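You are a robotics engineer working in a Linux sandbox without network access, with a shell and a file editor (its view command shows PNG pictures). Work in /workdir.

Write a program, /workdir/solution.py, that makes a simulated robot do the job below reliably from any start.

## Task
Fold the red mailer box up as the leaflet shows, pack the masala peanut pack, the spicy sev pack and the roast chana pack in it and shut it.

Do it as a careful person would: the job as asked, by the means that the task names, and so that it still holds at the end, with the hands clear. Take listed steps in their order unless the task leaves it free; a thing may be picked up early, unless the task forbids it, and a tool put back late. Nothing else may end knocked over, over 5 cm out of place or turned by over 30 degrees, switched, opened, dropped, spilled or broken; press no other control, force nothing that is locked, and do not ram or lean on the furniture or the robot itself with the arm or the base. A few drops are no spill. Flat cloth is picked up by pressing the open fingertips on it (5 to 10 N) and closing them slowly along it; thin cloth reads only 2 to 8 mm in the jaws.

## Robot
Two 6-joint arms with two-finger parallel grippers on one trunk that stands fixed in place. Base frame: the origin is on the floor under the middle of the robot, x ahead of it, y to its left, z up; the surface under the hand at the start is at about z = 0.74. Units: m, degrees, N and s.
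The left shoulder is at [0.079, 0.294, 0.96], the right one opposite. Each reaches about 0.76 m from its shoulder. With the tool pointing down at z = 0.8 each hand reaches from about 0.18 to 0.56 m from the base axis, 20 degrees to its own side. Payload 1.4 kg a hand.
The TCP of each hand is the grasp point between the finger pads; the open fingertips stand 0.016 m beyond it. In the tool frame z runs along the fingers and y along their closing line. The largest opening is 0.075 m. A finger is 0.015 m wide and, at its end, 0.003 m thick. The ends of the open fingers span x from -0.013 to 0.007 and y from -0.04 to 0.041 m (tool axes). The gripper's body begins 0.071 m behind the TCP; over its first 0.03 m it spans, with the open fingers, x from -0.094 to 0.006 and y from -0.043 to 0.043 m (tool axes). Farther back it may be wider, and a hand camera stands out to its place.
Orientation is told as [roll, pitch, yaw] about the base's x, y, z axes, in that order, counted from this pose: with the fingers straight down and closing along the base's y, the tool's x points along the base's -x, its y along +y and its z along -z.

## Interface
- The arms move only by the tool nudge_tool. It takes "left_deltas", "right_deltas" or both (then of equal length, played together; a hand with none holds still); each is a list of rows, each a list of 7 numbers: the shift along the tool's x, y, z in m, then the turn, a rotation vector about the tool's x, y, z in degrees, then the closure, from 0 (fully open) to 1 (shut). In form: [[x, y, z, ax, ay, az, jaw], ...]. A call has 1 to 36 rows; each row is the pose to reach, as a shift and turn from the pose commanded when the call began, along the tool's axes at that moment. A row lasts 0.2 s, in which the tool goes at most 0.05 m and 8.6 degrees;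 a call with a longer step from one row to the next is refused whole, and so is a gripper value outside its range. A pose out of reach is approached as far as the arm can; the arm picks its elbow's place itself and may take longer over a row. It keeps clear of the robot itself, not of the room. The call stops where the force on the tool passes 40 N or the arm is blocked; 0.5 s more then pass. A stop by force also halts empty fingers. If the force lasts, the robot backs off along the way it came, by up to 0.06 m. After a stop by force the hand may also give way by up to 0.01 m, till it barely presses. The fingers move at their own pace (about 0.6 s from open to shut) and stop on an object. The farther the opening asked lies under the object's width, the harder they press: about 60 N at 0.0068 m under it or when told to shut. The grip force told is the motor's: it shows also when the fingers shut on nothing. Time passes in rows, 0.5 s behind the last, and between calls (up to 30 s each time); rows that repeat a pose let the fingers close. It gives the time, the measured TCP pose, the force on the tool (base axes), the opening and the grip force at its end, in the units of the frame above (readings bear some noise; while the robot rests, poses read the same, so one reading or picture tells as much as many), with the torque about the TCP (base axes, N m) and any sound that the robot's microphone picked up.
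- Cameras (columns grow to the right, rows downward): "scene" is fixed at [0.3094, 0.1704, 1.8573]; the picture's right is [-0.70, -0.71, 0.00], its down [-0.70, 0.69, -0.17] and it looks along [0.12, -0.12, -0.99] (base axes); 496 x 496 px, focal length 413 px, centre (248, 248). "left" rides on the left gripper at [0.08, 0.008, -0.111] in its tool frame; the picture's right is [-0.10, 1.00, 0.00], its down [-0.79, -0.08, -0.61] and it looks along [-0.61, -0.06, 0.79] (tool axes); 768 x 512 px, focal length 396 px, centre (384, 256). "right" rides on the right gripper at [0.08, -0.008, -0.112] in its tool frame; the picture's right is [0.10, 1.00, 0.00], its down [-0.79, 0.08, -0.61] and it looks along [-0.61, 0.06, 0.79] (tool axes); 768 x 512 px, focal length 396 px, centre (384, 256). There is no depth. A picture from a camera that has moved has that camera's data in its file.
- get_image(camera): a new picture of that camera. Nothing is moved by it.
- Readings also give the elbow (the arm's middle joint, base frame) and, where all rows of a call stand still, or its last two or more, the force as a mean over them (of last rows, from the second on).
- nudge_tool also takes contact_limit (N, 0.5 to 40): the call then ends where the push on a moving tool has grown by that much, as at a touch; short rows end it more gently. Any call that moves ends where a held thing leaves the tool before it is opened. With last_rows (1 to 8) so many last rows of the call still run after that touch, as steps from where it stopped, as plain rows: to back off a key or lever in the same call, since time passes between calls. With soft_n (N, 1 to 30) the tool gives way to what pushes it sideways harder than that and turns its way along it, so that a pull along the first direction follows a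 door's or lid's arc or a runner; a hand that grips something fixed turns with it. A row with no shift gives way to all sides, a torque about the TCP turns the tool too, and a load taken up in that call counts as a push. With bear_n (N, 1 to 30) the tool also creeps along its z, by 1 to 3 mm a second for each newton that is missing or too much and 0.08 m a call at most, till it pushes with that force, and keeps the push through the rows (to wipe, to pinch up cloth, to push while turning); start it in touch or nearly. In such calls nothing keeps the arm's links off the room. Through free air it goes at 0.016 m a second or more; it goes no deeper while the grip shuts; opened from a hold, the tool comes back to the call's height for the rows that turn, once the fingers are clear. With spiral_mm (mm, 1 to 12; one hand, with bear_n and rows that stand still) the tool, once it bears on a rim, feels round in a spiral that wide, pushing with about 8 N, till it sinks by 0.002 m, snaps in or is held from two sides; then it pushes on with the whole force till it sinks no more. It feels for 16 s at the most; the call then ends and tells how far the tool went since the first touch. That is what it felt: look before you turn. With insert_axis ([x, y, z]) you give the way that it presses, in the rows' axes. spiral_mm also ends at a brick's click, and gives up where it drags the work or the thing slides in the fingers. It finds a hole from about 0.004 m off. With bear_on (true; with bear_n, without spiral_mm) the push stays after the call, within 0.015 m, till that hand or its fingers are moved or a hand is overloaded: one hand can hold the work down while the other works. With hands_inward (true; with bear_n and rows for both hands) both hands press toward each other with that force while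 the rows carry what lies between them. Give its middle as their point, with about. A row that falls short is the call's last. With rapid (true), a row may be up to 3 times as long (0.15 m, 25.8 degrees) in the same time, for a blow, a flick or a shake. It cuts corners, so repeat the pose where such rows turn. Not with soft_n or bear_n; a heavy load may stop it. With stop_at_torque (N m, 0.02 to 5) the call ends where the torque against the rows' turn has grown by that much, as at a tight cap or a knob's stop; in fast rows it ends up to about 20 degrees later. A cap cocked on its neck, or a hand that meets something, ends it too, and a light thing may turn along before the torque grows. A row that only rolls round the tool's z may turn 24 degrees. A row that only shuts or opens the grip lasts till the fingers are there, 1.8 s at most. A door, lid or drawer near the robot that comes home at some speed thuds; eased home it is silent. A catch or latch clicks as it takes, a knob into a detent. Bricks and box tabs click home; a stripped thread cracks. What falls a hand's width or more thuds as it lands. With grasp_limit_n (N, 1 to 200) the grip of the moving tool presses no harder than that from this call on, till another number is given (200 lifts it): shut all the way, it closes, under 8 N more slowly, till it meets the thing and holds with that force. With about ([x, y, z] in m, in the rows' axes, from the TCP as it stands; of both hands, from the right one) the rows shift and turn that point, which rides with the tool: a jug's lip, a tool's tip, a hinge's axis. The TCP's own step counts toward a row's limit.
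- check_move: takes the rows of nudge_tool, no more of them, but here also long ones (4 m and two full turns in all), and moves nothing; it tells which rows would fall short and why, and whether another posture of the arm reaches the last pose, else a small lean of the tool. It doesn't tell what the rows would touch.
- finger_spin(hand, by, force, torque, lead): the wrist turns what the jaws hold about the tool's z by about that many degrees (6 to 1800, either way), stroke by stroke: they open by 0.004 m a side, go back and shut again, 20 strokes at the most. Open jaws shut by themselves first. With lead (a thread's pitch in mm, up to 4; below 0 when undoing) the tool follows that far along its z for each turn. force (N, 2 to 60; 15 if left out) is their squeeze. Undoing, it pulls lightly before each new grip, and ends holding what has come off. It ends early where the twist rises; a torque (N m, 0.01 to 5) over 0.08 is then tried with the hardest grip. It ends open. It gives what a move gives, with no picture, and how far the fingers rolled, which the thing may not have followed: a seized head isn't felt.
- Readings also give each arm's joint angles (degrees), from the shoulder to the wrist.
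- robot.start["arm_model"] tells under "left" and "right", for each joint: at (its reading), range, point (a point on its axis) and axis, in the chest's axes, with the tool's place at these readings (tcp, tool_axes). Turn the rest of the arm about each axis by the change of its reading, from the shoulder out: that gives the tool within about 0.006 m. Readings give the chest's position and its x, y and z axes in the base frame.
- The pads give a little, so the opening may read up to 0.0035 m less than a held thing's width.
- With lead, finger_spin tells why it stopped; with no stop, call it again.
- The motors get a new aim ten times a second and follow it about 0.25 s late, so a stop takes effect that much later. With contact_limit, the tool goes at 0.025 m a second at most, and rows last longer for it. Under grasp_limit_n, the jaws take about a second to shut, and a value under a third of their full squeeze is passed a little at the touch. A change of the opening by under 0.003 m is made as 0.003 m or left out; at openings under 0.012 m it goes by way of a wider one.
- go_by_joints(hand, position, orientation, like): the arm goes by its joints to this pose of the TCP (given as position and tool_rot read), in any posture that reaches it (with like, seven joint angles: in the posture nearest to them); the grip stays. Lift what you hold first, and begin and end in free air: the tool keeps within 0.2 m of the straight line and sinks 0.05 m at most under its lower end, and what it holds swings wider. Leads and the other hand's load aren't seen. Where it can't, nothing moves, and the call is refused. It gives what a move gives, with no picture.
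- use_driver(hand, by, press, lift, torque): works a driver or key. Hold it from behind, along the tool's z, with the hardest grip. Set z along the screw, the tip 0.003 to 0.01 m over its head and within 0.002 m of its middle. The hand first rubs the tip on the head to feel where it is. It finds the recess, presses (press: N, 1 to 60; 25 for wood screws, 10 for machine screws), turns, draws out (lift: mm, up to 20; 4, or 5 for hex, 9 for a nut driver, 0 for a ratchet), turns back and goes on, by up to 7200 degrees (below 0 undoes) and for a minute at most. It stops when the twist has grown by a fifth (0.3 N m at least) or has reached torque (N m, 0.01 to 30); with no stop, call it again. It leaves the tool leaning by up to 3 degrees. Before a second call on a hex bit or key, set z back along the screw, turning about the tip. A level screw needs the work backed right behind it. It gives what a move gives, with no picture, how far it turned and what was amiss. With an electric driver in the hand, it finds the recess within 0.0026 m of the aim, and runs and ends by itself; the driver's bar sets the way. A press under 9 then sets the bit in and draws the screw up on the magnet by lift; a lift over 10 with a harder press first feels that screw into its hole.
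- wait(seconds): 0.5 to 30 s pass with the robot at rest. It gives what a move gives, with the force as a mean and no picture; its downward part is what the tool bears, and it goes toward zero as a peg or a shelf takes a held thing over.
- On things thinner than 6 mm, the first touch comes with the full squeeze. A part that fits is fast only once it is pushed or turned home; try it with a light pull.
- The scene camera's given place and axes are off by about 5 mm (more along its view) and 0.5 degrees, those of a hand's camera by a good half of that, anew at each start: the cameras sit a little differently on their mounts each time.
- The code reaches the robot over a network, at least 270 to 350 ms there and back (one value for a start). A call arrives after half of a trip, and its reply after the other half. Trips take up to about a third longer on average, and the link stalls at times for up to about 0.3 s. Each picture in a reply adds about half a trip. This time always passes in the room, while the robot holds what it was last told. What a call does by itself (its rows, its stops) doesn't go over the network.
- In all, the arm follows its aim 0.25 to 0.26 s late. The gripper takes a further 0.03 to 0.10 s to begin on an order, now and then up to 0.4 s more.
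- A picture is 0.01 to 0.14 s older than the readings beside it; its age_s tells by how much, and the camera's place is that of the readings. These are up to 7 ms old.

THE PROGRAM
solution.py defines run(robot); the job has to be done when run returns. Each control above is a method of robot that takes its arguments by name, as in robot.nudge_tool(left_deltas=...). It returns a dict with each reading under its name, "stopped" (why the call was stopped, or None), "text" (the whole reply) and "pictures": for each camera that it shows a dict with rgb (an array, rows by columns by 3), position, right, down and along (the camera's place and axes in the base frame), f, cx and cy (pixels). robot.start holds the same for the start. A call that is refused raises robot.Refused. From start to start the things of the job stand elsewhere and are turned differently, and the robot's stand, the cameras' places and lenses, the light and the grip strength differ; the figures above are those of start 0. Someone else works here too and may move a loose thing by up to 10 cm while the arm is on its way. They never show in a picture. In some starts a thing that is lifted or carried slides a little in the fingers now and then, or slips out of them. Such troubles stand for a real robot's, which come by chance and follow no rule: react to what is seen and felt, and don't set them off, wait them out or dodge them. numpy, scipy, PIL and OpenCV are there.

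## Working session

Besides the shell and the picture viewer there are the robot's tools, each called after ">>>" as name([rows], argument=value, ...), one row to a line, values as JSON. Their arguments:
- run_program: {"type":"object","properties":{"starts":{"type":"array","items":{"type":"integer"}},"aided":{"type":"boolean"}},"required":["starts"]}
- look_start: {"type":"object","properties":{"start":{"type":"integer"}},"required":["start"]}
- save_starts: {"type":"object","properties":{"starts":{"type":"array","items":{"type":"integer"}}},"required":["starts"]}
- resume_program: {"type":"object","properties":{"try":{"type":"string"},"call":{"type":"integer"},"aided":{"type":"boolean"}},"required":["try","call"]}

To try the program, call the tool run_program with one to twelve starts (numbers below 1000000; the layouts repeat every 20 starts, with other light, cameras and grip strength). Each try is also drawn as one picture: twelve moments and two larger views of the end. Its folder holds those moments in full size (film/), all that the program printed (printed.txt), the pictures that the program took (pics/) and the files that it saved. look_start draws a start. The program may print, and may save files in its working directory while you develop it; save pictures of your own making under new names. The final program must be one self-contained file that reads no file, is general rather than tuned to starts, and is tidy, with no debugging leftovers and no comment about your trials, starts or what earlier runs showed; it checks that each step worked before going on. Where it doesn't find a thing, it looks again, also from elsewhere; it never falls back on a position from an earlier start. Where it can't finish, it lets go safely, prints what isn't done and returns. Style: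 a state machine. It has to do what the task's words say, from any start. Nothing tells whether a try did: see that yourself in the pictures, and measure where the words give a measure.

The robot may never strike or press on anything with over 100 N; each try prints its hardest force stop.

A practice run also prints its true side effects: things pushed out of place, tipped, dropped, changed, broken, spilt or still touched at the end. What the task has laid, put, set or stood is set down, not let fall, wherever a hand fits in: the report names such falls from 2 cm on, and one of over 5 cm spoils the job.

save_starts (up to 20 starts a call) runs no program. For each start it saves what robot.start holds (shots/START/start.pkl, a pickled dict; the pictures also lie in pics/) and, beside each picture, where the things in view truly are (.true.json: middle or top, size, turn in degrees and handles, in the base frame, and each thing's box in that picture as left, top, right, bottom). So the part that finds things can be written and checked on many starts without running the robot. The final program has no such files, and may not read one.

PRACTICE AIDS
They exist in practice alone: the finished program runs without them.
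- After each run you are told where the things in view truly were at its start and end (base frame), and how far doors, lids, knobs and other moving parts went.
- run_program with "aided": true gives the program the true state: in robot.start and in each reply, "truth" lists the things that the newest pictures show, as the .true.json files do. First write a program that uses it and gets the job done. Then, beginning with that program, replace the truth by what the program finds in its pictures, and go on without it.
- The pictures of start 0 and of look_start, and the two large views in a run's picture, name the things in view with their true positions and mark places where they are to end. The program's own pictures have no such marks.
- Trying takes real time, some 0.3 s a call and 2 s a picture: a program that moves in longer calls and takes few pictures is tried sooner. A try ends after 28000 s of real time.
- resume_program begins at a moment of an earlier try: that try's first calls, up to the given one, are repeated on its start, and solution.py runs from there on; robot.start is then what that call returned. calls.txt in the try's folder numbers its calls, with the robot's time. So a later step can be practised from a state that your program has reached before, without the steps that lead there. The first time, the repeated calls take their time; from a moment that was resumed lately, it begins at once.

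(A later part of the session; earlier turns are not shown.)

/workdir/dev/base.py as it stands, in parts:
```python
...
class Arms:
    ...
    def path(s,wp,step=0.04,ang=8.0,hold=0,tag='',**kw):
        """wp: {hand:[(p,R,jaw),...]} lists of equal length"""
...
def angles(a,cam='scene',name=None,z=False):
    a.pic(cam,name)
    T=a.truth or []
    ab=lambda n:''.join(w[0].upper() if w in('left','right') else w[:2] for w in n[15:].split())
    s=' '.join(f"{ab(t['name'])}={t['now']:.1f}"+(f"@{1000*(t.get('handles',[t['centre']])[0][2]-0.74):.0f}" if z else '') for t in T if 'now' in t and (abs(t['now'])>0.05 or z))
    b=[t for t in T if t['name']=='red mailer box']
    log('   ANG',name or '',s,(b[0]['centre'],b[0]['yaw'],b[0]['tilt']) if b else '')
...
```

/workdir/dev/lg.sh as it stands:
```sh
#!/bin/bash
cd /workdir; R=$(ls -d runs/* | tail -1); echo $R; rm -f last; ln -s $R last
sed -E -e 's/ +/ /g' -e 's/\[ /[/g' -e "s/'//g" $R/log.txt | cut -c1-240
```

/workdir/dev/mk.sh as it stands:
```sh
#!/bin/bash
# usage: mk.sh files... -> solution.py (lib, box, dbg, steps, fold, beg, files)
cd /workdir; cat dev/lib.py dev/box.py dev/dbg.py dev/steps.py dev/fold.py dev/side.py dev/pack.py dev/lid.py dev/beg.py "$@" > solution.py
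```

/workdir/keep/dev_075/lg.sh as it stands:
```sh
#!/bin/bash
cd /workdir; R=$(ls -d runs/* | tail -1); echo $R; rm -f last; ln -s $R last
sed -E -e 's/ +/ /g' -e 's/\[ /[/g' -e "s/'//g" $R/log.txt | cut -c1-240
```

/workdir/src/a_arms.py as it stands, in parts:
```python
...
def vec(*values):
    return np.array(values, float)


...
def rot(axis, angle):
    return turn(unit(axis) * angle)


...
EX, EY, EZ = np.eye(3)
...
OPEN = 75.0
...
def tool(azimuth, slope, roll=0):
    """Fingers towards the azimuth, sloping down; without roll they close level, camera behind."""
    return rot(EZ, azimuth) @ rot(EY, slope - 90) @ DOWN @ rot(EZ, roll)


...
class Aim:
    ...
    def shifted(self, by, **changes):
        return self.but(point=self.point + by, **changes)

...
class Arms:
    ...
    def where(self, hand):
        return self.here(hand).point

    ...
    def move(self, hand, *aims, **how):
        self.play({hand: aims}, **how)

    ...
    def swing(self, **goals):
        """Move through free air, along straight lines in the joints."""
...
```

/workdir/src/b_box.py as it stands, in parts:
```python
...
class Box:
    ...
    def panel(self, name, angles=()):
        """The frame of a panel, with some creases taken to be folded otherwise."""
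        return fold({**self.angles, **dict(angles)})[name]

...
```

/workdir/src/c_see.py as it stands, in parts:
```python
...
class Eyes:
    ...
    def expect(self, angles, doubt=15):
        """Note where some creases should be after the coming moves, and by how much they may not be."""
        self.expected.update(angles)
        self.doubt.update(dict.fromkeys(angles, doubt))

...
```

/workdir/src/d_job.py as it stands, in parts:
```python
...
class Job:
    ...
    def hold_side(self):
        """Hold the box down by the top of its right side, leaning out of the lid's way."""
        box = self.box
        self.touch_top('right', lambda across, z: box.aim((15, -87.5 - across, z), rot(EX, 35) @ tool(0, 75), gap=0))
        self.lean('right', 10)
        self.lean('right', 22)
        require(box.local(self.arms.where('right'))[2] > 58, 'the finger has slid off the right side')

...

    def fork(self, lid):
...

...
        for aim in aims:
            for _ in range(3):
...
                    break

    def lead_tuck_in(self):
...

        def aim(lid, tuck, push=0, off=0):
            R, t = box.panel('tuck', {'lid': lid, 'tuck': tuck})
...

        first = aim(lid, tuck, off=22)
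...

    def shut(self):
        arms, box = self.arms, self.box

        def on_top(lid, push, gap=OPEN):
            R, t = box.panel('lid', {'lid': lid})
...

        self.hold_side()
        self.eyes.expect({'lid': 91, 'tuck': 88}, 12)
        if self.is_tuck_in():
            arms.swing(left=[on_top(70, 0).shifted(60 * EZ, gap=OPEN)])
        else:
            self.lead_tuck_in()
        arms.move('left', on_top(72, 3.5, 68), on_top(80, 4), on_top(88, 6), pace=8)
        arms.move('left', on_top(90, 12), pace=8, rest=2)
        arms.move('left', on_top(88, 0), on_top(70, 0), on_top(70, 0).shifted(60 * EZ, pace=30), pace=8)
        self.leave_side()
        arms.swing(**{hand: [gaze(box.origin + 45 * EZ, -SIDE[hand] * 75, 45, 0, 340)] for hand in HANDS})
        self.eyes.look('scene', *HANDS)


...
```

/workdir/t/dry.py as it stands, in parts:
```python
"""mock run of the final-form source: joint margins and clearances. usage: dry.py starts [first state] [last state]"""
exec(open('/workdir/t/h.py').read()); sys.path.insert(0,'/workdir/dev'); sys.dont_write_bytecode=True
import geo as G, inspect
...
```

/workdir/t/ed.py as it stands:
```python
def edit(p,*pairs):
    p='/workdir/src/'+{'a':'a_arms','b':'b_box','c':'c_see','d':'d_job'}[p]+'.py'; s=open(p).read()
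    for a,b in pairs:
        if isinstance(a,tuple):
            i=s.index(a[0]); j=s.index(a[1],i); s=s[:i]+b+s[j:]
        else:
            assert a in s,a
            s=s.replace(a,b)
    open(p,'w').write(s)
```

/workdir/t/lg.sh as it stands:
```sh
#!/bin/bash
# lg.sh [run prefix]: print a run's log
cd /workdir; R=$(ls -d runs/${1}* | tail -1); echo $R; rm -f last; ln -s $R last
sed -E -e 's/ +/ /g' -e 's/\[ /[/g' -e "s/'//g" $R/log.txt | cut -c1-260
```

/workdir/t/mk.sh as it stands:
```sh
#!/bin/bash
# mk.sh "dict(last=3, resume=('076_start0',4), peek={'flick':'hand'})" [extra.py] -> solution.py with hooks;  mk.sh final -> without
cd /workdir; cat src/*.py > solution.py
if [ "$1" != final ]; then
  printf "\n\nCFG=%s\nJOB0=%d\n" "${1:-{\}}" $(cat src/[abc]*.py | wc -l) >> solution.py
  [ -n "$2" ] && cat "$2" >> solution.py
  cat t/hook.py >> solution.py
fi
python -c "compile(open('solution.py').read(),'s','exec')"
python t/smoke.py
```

```bash
cd /workdir; t/lg.sh | sed -E 's/ (R[tio]|Rbe|Rfe|L[ti]|Lfe)[0-9]+//g' | grep -v "^s.*park"
```

```text
runs/095_start14
== 11 crease the tuck flap #456 t886 real0
s #457 hover:107/press_tuck:635 r at[-7 0 257] e[0 0 3] w0
L #459 confirm:103/hover:108 sr 0.88 [418 65 24] d[-4.9 1.6 0.3] Rw92(86)
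m #460 press_tuck:637 r at[101 2 222] e[-2 2 3] w0
 SEE #461 press_tuck:637 [423. 63. 24. 0.] tuck50 lid-33 Lw90 Rw86 back90 Lo90 front90
m #462 press_tuck:638 r at[72 4 161] e[-2 4 -1] w0
 SEE #463 press_tuck:638 [423. 63. 23. 0.] tuck120 lid-43 Lw90 Rw86 back90 Lo90 front90
m #464 press_tuck:643 r at[97 1 234] e[-1 1 -8] w0
 SEE #465 press_tuck:643 [423. 63. 23. 0.] tuck65 lid-36 Lw90 Rw86 back90 Lo90 front90
m #466 press_tuck:644 r at[-11 0 249] e[1 0 -3] w0
 SEE #467 press_tuck:644 [423. 63. 23. 0.] tuck65 lid-36 Rw86 Lw90 back90 front90 Lo90
L #471 inspect:100 slr 0.92 [417 66 25] d[-6.1 2.5 1.6] lid-36 tuck65 Rw92(86)
== 15 shut the lid #471 t909 real26
s #472 hover:107/touch_top:531 r at[13 -89 106] e[-2 -1 1] w0
L #474 confirm:103/hover:108 sr 0.96 [416 66 24] d[-6.7 2.7 1.4] Rw92(86)
m #475 touch_top:533/hold_side:733 r at[14 -88 68] e[-1 0 8] w0
m #476 lean:126/hold_side:734 r at[14 -89 66] e[-1 -1 -3] w0
m #477 lean:126/hold_side:735 r at[12 -90 63] e[-1 -1 -3] w0
s #478 lead_tuck_in:758/shut:784 l at[116 -24 247] e[-2 1 1] w60
m #479 lead_tuck_in:759/shut:784 l at[118 -25 211] e[0 0 0] w60
 SEE #480 lead_tuck_in:759/shut:784 [423. 63. 23. 0.] tuck65 Rw86 back90 lid-36 front90 Lw90
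m #481 lead_tuck_in:761/shut:784 l at[-18 -26 177] e[0 -1 -1] w60
 SEE #482 lead_tuck_in:761/shut:784 [423. 63. 23. 0.] tuck88 Rw86 lid10 Lw90 back91 front90
m #483 lead_tuck_in:763/shut:784 l at[-15 -26 111] e[23 -1 7] w60
 SEE #484 lead_tuck_in:763/shut:784 [423. 63. 23. 0.] lid14 tuck124 Rw86 Lw90 back90 front90
m #485 lead_tuck_in:769/shut:784 l at[-24 -27 86] e[24 -2 20] w60
 SEE #486 lead_tuck_in:769/shut:784 [423. 63. 23. 0.] Rw87 lid36 tuck121 back87 Lw90 front90
m #487 shut:785 l at[21 -27 107] e[28 -2 35] w75
 SEE #488 shut:785 [424. 63. 23. 0.] Rw87 lid31 tuck76 front90 back90 Lw90
m #489 shut:786 l at[20 -25 103] e[27 0 34] w75
 SEE #490 shut:786 [424. 63. 23. 0.] Rw87 lid32 tuck76 front90 back90 Lw90
m #491 shut:787 l at[7 -21 152] e[9 4 0] w75
 SEE #492 shut:787 [423. 63. 24. 0.] tuck71 Rw87 lid25 Lw90 back91 front90
m #493 leave_side:740/shut:788 r at[13 -159 147] e[0 1 1] w0
s #494 shut:789 l at[0 0 42] e[0 0 -3] w75
s #494 shut:789 r at[1 -1 44] e[1 -1 -1] w75
L #497 shut:790 slr 0.77 0.73 0.88 0.89 [413 64 24] d[-5.8 3.2 1.4] lid7 tuck71(93)(86)
L #501 inspect:100 slr 0.91 [413 64 24] d[-6. 3. 0.7](93)(86)
 PRINT Not done: shut the lid
END
t965 real113 calls501 off [-0.8 0.5 -0.3 3.9 -0.5 1.3] [-0.2 0.5 -0.2 0.4 -2.1 -4. ]
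```

```bash
cd /workdir
python - <<'E'
import sys; sys.path.insert(0,'/workdir/t')
from ed import edit
edit('d',
(("    def fork(self, lid):","        self.hold_side()\n        self.eyes.expect({'lid': 91"),
'''    def fork(self, lid):
        """The turn of the left hand that has one finger on the tuck flap and the other on the lid."""
        tilt = np.interp(lid, (-30, 20, 66, 90), (0, 21, -23, -8))
        return rot(EY, tilt) @ tool(-90, np.interp(lid, (0, 50), (45, 55)))

    def follow(self, hand, aims):
        """Go through the aims one by one, and make up for how far the hand is pushed off them."""
        extra = np.zeros(3)
        for aim in aims:
            for _ in range(3):
                self.arms.move(hand, aim.shifted(extra), pace=12)
                lag = aim.point - self.arms.where(hand)
                extra = np.clip(extra + 0.7 * lag, -18, 18)
                if np.linalg.norm(lag) < 5:
                    break

    def lead_tuck_in(self):
        """Swing the lid down in the fork of the fingers, which bends the tuck flap in behind the front wall."""
        box, lid, tuck = self.box, self.box.angles['lid'], self.box.angles['tuck']

        def aim(lid, tuck, push=0, off=0):
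            R, t = box.panel('tuck', {'lid': lid, 'tuck': tuck})
            return box.aim(R @ vec(273, -25, -off) + t, self.fork(lid), push * R[:, 2], at=(6, -30, 16))

        first = aim(lid, tuck, off=22)
        self.arms.swing(left=[first.shifted(box.R @ vec(0, 145, 45), gap=60), first.shifted(35 * EZ)])
        self.follow('left', [first, aim(lid, tuck, 0.3)] + [
            aim(max(angle, min(lid, 48)), max(bend, tuck), push) for angle, bend, push in (
                (-20, 70, 0.7), (-5, 77, 1.3), (8, 84, 1.8), (20, 90, 2.2), (30, 100, 2.6), (38, 108, 3),
                (44, 114, 3), (52, 114, 3), (59, 114, 3), (66, 111, 3)) if angle > min(lid, 25)])

    def shut(self):
        arms, box = self.arms, self.box

        def on_top(lid, push, gap=OPEN):
            R, t = box.panel('lid', {'lid': lid})
            return box.aim(R @ vec(185.7, -25, -1) + t, self.fork(lid), push * R[:, 2], at=(0, gap / 2, 16), gap=gap)

'''))
E
for p in "412,70,28" "425,85,18" "400,55,37"; do echo $p; ALL=1 SET="POSE0=($p); LID0=-36; MORE={'tuck':65,'left wing':88}; $(cat /tmp/set9.txt)" python t/dry.py 0 15 15 | grep -E "MARGIN|GAP|CHEST|TROUBLE" | sed -E 's/ [lr]\.[^ ]+//g'; done; t/mk.sh "dict(resume=('095_start14',15),tries=1,peek={'shut':'scene','follow':'scene'})"
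```

```text
412,70,28
425,85,18
400,55,37
0 leave_side:740/shut:789  MARGIN(-6, 'r', array([ 16.,  73.,  14.,  89.,  52., -15.]))
Trouble while trying to shut the lid: the box is not to be made out
smoke ok
```

>>> resume_program(try="095_start14", call=471, aided=true)

```text
start 14: the program ran to its end; ended at 990 s after 62 calls; force stops 0; side effects: none; picture: runs/096_start14/film.png
truly, at the start (base frame, m): red mailer box middle [0.382, 0.169, 0.741], turned -104.0 degrees; masala peanut pack middle [0.342, -0.178, 0.757], turned -101.0 degrees; red mailer box inside top [0.386, 0.168, 0.743], turned -104.0 degrees; spicy sev pack middle [0.417, -0.188, 0.757], turned -98.0 degrees; roast chana pack middle [0.493, -0.198, 0.757], turned -95.0 degrees; red mailer box right front ear middle [0.269, 0.079, 0.741], turned to -0.0 degrees (shut 90.0, open 0.0); red mailer box right outer wall middle [0.352, 0.047, 0.741], turned to -0.0 degrees (shut 90.0, open 0.0); pack tray middle [0.417, -0.188, 0.747], turned -98.0 degrees; red mailer box right wall top middle [0.343, 0.012, 0.741], turned to 0.0 degrees (shut 90.0, open 0.0); red mailer box front wall middle [0.296, 0.191, 0.741], turned to 0.0 degrees (shut 90.0, open 0.0); red mailer box right inner wall middle [0.335, -0.022, 0.741], turned to 0.0 degrees (shut 90.0, open 0.0); red mailer box right back ear middle [0.439, 0.037, 0.741], turned to 0.0 degrees (shut 90.0, open 0.0); red mailer box back wall middle [0.469, 0.148, 0.741], turned to -0.0 degrees (shut 90.0, open 0.0); red mailer box left front ear middle [0.325, 0.302, 0.741], turned to -0.0 degrees (shut 90.0, open 0.0); red mailer box left outer wall middle [0.413, 0.292, 0.741], turned to -0.0 degrees (shut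 90.0, open 0.0); red mailer box right lid wing middle [0.528, 0.024, 0.741], turned to 0.0 degrees (shut 90.0, open 0.0)
truly, at the end (base frame, m): red mailer box middle [0.42, 0.061, 0.741], turned -67.0 degrees; masala peanut pack middle [0.401, 0.11, 0.752], turned -161.0 degrees; spicy sev pack middle [0.44, 0.012, 0.752], turned -154.0 degrees; roast chana pack middle [0.418, 0.057, 0.752], turned -157.0 degrees; pack tray middle [0.417, -0.188, 0.747], turned -98.0 degrees; red mailer box right lid wing middle [0.474, -0.006, 0.857], turned to 87.9 degrees (shut 90.0, open 0.0); red mailer box right wall top middle [0.456, -0.021, 0.806], turned to 91.8 degrees (shut 90.0, open 0.0); red mailer box right outer wall middle [0.457, -0.024, 0.774], turned to 89.6 degrees (shut 90.0, open 0.0); red mailer box right inner wall middle [0.454, -0.018, 0.774], turned to 87.6 degrees (shut 90.0, open 0.0); red mailer box left lid wing middle [0.409, 0.147, 0.857], turned to 88.1 degrees (shut 90.0, open 0.0); red mailer box tuck flap middle [0.429, 0.066, 0.921], turned to 69.0 degrees (shut 90.0, open 0.0); red mailer box front wall middle [0.368, 0.039, 0.774], turned to 89.9 degrees (shut 90.0, open 0.0); red mailer box left wall top middle [0.384, 0.144, 0.807], turned to 82.8 degrees (shut 90.0, open 0.0); red mailer box left outer wall middle [0.383, 0.147, 0.774], turned to 89.6 degrees (shut 90.0, open 0.0); red mailer box lid middle [0.463, 0.08, 0.861], turned to 7.5 degrees (shut 90.0, open 0.0); red mailer box left inner wall middle [0.386, 0.141, 0.775], turned to 96.5 degrees (shut 90.0, open 0.0)
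truly, parts that move: red mailer box right front ear turns from 90 (shut) to 0 (open) degrees: -0 at the start, -0 to 89.5 on the way, 89.5 at the end; red mailer box right outer wall turns from 90 (shut) to 0 (open) degrees: -0 at the start, -0 to 89.7 on the way, 89.6 at the end; red mailer box right wall top turns from 90 (shut) to 0 (open) degrees: 0 at the start, 0 to 92.8 on the way, 91.8 at the end; red mailer box front wall turns from 90 (shut) to 0 (open) degrees: 0 at the start, 0 to 89.9 on the way, 89.9 at the end; red mailer box right inner wall turns from 90 (shut) to 0 (open) degrees: 0 at the start, 0 to 93.4 on the way, 87.6 at the end; red mailer box right back ear turns from 90 (shut) to 0 (open) degrees: 0 at the start, 0 to 0 on the way, 0 at the end; red mailer box back wall turns from 90 (shut) to 0 (open) degrees: -0 at the start, -0 to 91.2 on the way, 91.2 at the end; red mailer box left front ear turns from 90 (shut) to 0 (open) degrees: -0 at the start, -0 to -0 on the way, -0 at the end
Not done: shut the lid
```

```bash
cd /workdir; t/lg.sh | sed -E 's/ (R[tio]|Rbe|Rfe|L[ti]|Lfe|front)[0-9]+//g; s/follow:[0-9]+.lead_tuck_in:[0-9]+//' | grep -v "^s.*park" | awk '/^m/{printf "%s",$0; next} {print}'
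```

```text
runs/096_start14
== 15 shut the lid #471 t909 real19
s #472 hover:107/touch_top:531 r at[13 -89 105] e[-2 -2 0] w0
L #474 confirm:103/hover:108 sr 0.94 [416 65 24] d[-6.5 2.4 1.4] Rw92(86)
m #475 touch_top:533/hold_side:733 r at[15 -88 68] e[0 -1 8] w0m #476 lean:126/hold_side:734 r at[15 -91 66] e[0 -3 -2] w0m #477 lean:126/hold_side:735 r at[13 -91 62] e[-1 -1 -3] w0s #478 lead_tuck_in:767/shut:785 l at[119 -23 242] e[-1 2 4] w60
m #479  l at[119 -25 200] e[-1 0 -3] w60 SEE #480  [423. 63. 23. 0.] tuck65 Rw86 back90 lid-36 Lw90
m #481  l at[101 -24 191] e[-1 1 -3] w60 SEE #482  [423. 63. 23. 0.] tuck65 Rw86 lid-36 back90 Lw90
m #483  l at[68 -25 197] e[3 1 -3] w60 SEE #484  [423. 63. 23. 0.] tuck68 Rw86 lid-22 back90 Lw90
m #485  l at[28 -25 191] e[2 1 -1] w60 SEE #486  [423. 63. 23. 0.] tuck78 Rw86 lid-7 back91 Lw90
m #487  l at[1 -26 178] e[2 0 1] w60 SEE #488  [423. 63. 23. 0.] tuck89 Rw86 lid4 back91 Lw90
m #489  l at[-18 -26 158] e[3 0 1] w60 SEE #490  [423. 63. 23. 0.] tuck104 Rw86 lid9 Lw90 back91
m #491  l at[-29 -25 135] e[3 0 0] w60 SEE #492  [423. 63. 23. 0.] tuck113 Rw86 lid23 Lw90 back91
m #493  l at[-31 -26 121] e[7 -1 1] w60 SEE #494  [423. 63. 23. 0.] Rw86 tuck122 lid28 Lw90 back91
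m #495  l at[-25 -29 112] e[16 -4 5] w60 SEE #496  [423. 63. 23. 0.] tuck118 Rw86 lid16 back91 Lw90
m #497  l at[-26 -29 110] e[23 -8 6] w60 SEE #498  [423. 63. 23. 0.] Rw86 tuck117 lid16 back91 Lw90
m #499  l at[-27 -29 109] e[26 -9 8] w60 SEE #500  [423. 63. 23. 0.] Rw86 tuck117 lid17 back91 Lw90
m #501  l at[-31 -29 99] e[26 -10 12] w60 SEE #502  [423. 63. 23. 0.] Rw86 tuck117 lid24 back91 Lw90
m #503  l at[-32 -30 98] e[25 -11 15] w60 SEE #504  [423. 63. 23. 0.] Rw86 tuck118 lid25 back91 Lw90
m #505  l at[-32 -30 97] e[25 -11 16] w60 SEE #506  [423. 63. 23. 0.] Rw86 tuck118 lid25 back91 Lw90
m #507  l at[-34 -30 86] e[26 -12 19] w60 SEE #508  [423. 63. 23. 0.] Rw87 lid33 tuck119 back91 Lw90
m #509  l at[-34 -30 85] e[25 -12 21] w60 SEE #510  [423. 63. 23. 0.] Rw87 lid33 tuck119 back91 Lw90
m #511  l at[-34 -30 85] e[25 -13 21] w60 SEE #512  [423. 63. 23. 0.] Rw87 lid33 tuck119 back91 Lw90
m #513  l at[-36 -30 75] e[26 -14 23] w60 SEE #514  [423. 63. 23. 0.] Rw88 lid40 tuck119 back91 Lw90
m #515  l at[-36 -30 75] e[26 -14 23] w60 SEE #516  [423. 63. 23. 0.] Rw88 lid40 tuck119 back91 Lw90
m #517  l at[-36 -30 75] e[26 -15 23] w60 SEE #518  [423. 63. 23. 0.] Rw88 lid40 tuck119 back91 Lw90
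m #519 shut:786 l at[18 -33 105] e[25 -8 33] w75 SEE #520 shut:786 [423. 63. 23. 0.] Rw88 lid34 tuck95 back91 Lw90
m #521 shut:787 l at[17 -32 102] e[24 -7 32] w75 SEE #522 shut:787 [423. 63. 23. 0.] Rw88 lid34 tuck95 back91 Lw90
m #523 shut:788 l at[7 -21 150] e[9 4 -2] w75 SEE #524 shut:788 [422. 62. 24. 0.] tuck69 Rw88 lid26 Lw90 back91
m #525 leave_side:740/shut:789 r at[11 -158 147] e[-2 3 0] w0s #526 shut:790 l at[1 0 46] e[1 0 1] w75
s #526 shut:790 r at[-1 -1 45] e[-1 -1 0] w75
L #529 shut:791 slr 0.79 0.48 0.87 0.85 0.87 [415 66 24] d[-5. 4.7 1.5] lid4(8) tuck72(92)(88)
L #533 inspect:100 slr 0.88 [415 65 24] d[-5.3 4.3 0.9] Lw85(88)(92)(88)
 PRINT Not done: shut the lid
END
t988 real154 calls533 off [-0.9 0.5 -0.3 3.9 -0.4 1.3] [-0.2 0.5 -0.2 0.3 -2.2 -4.1]
```

```bash
cd /workdir && wc -l src/*.py
```

```text
  308 src/a_arms.py
   80 src/b_box.py
  467 src/c_see.py
  848 src/d_job.py
 1703 total
```

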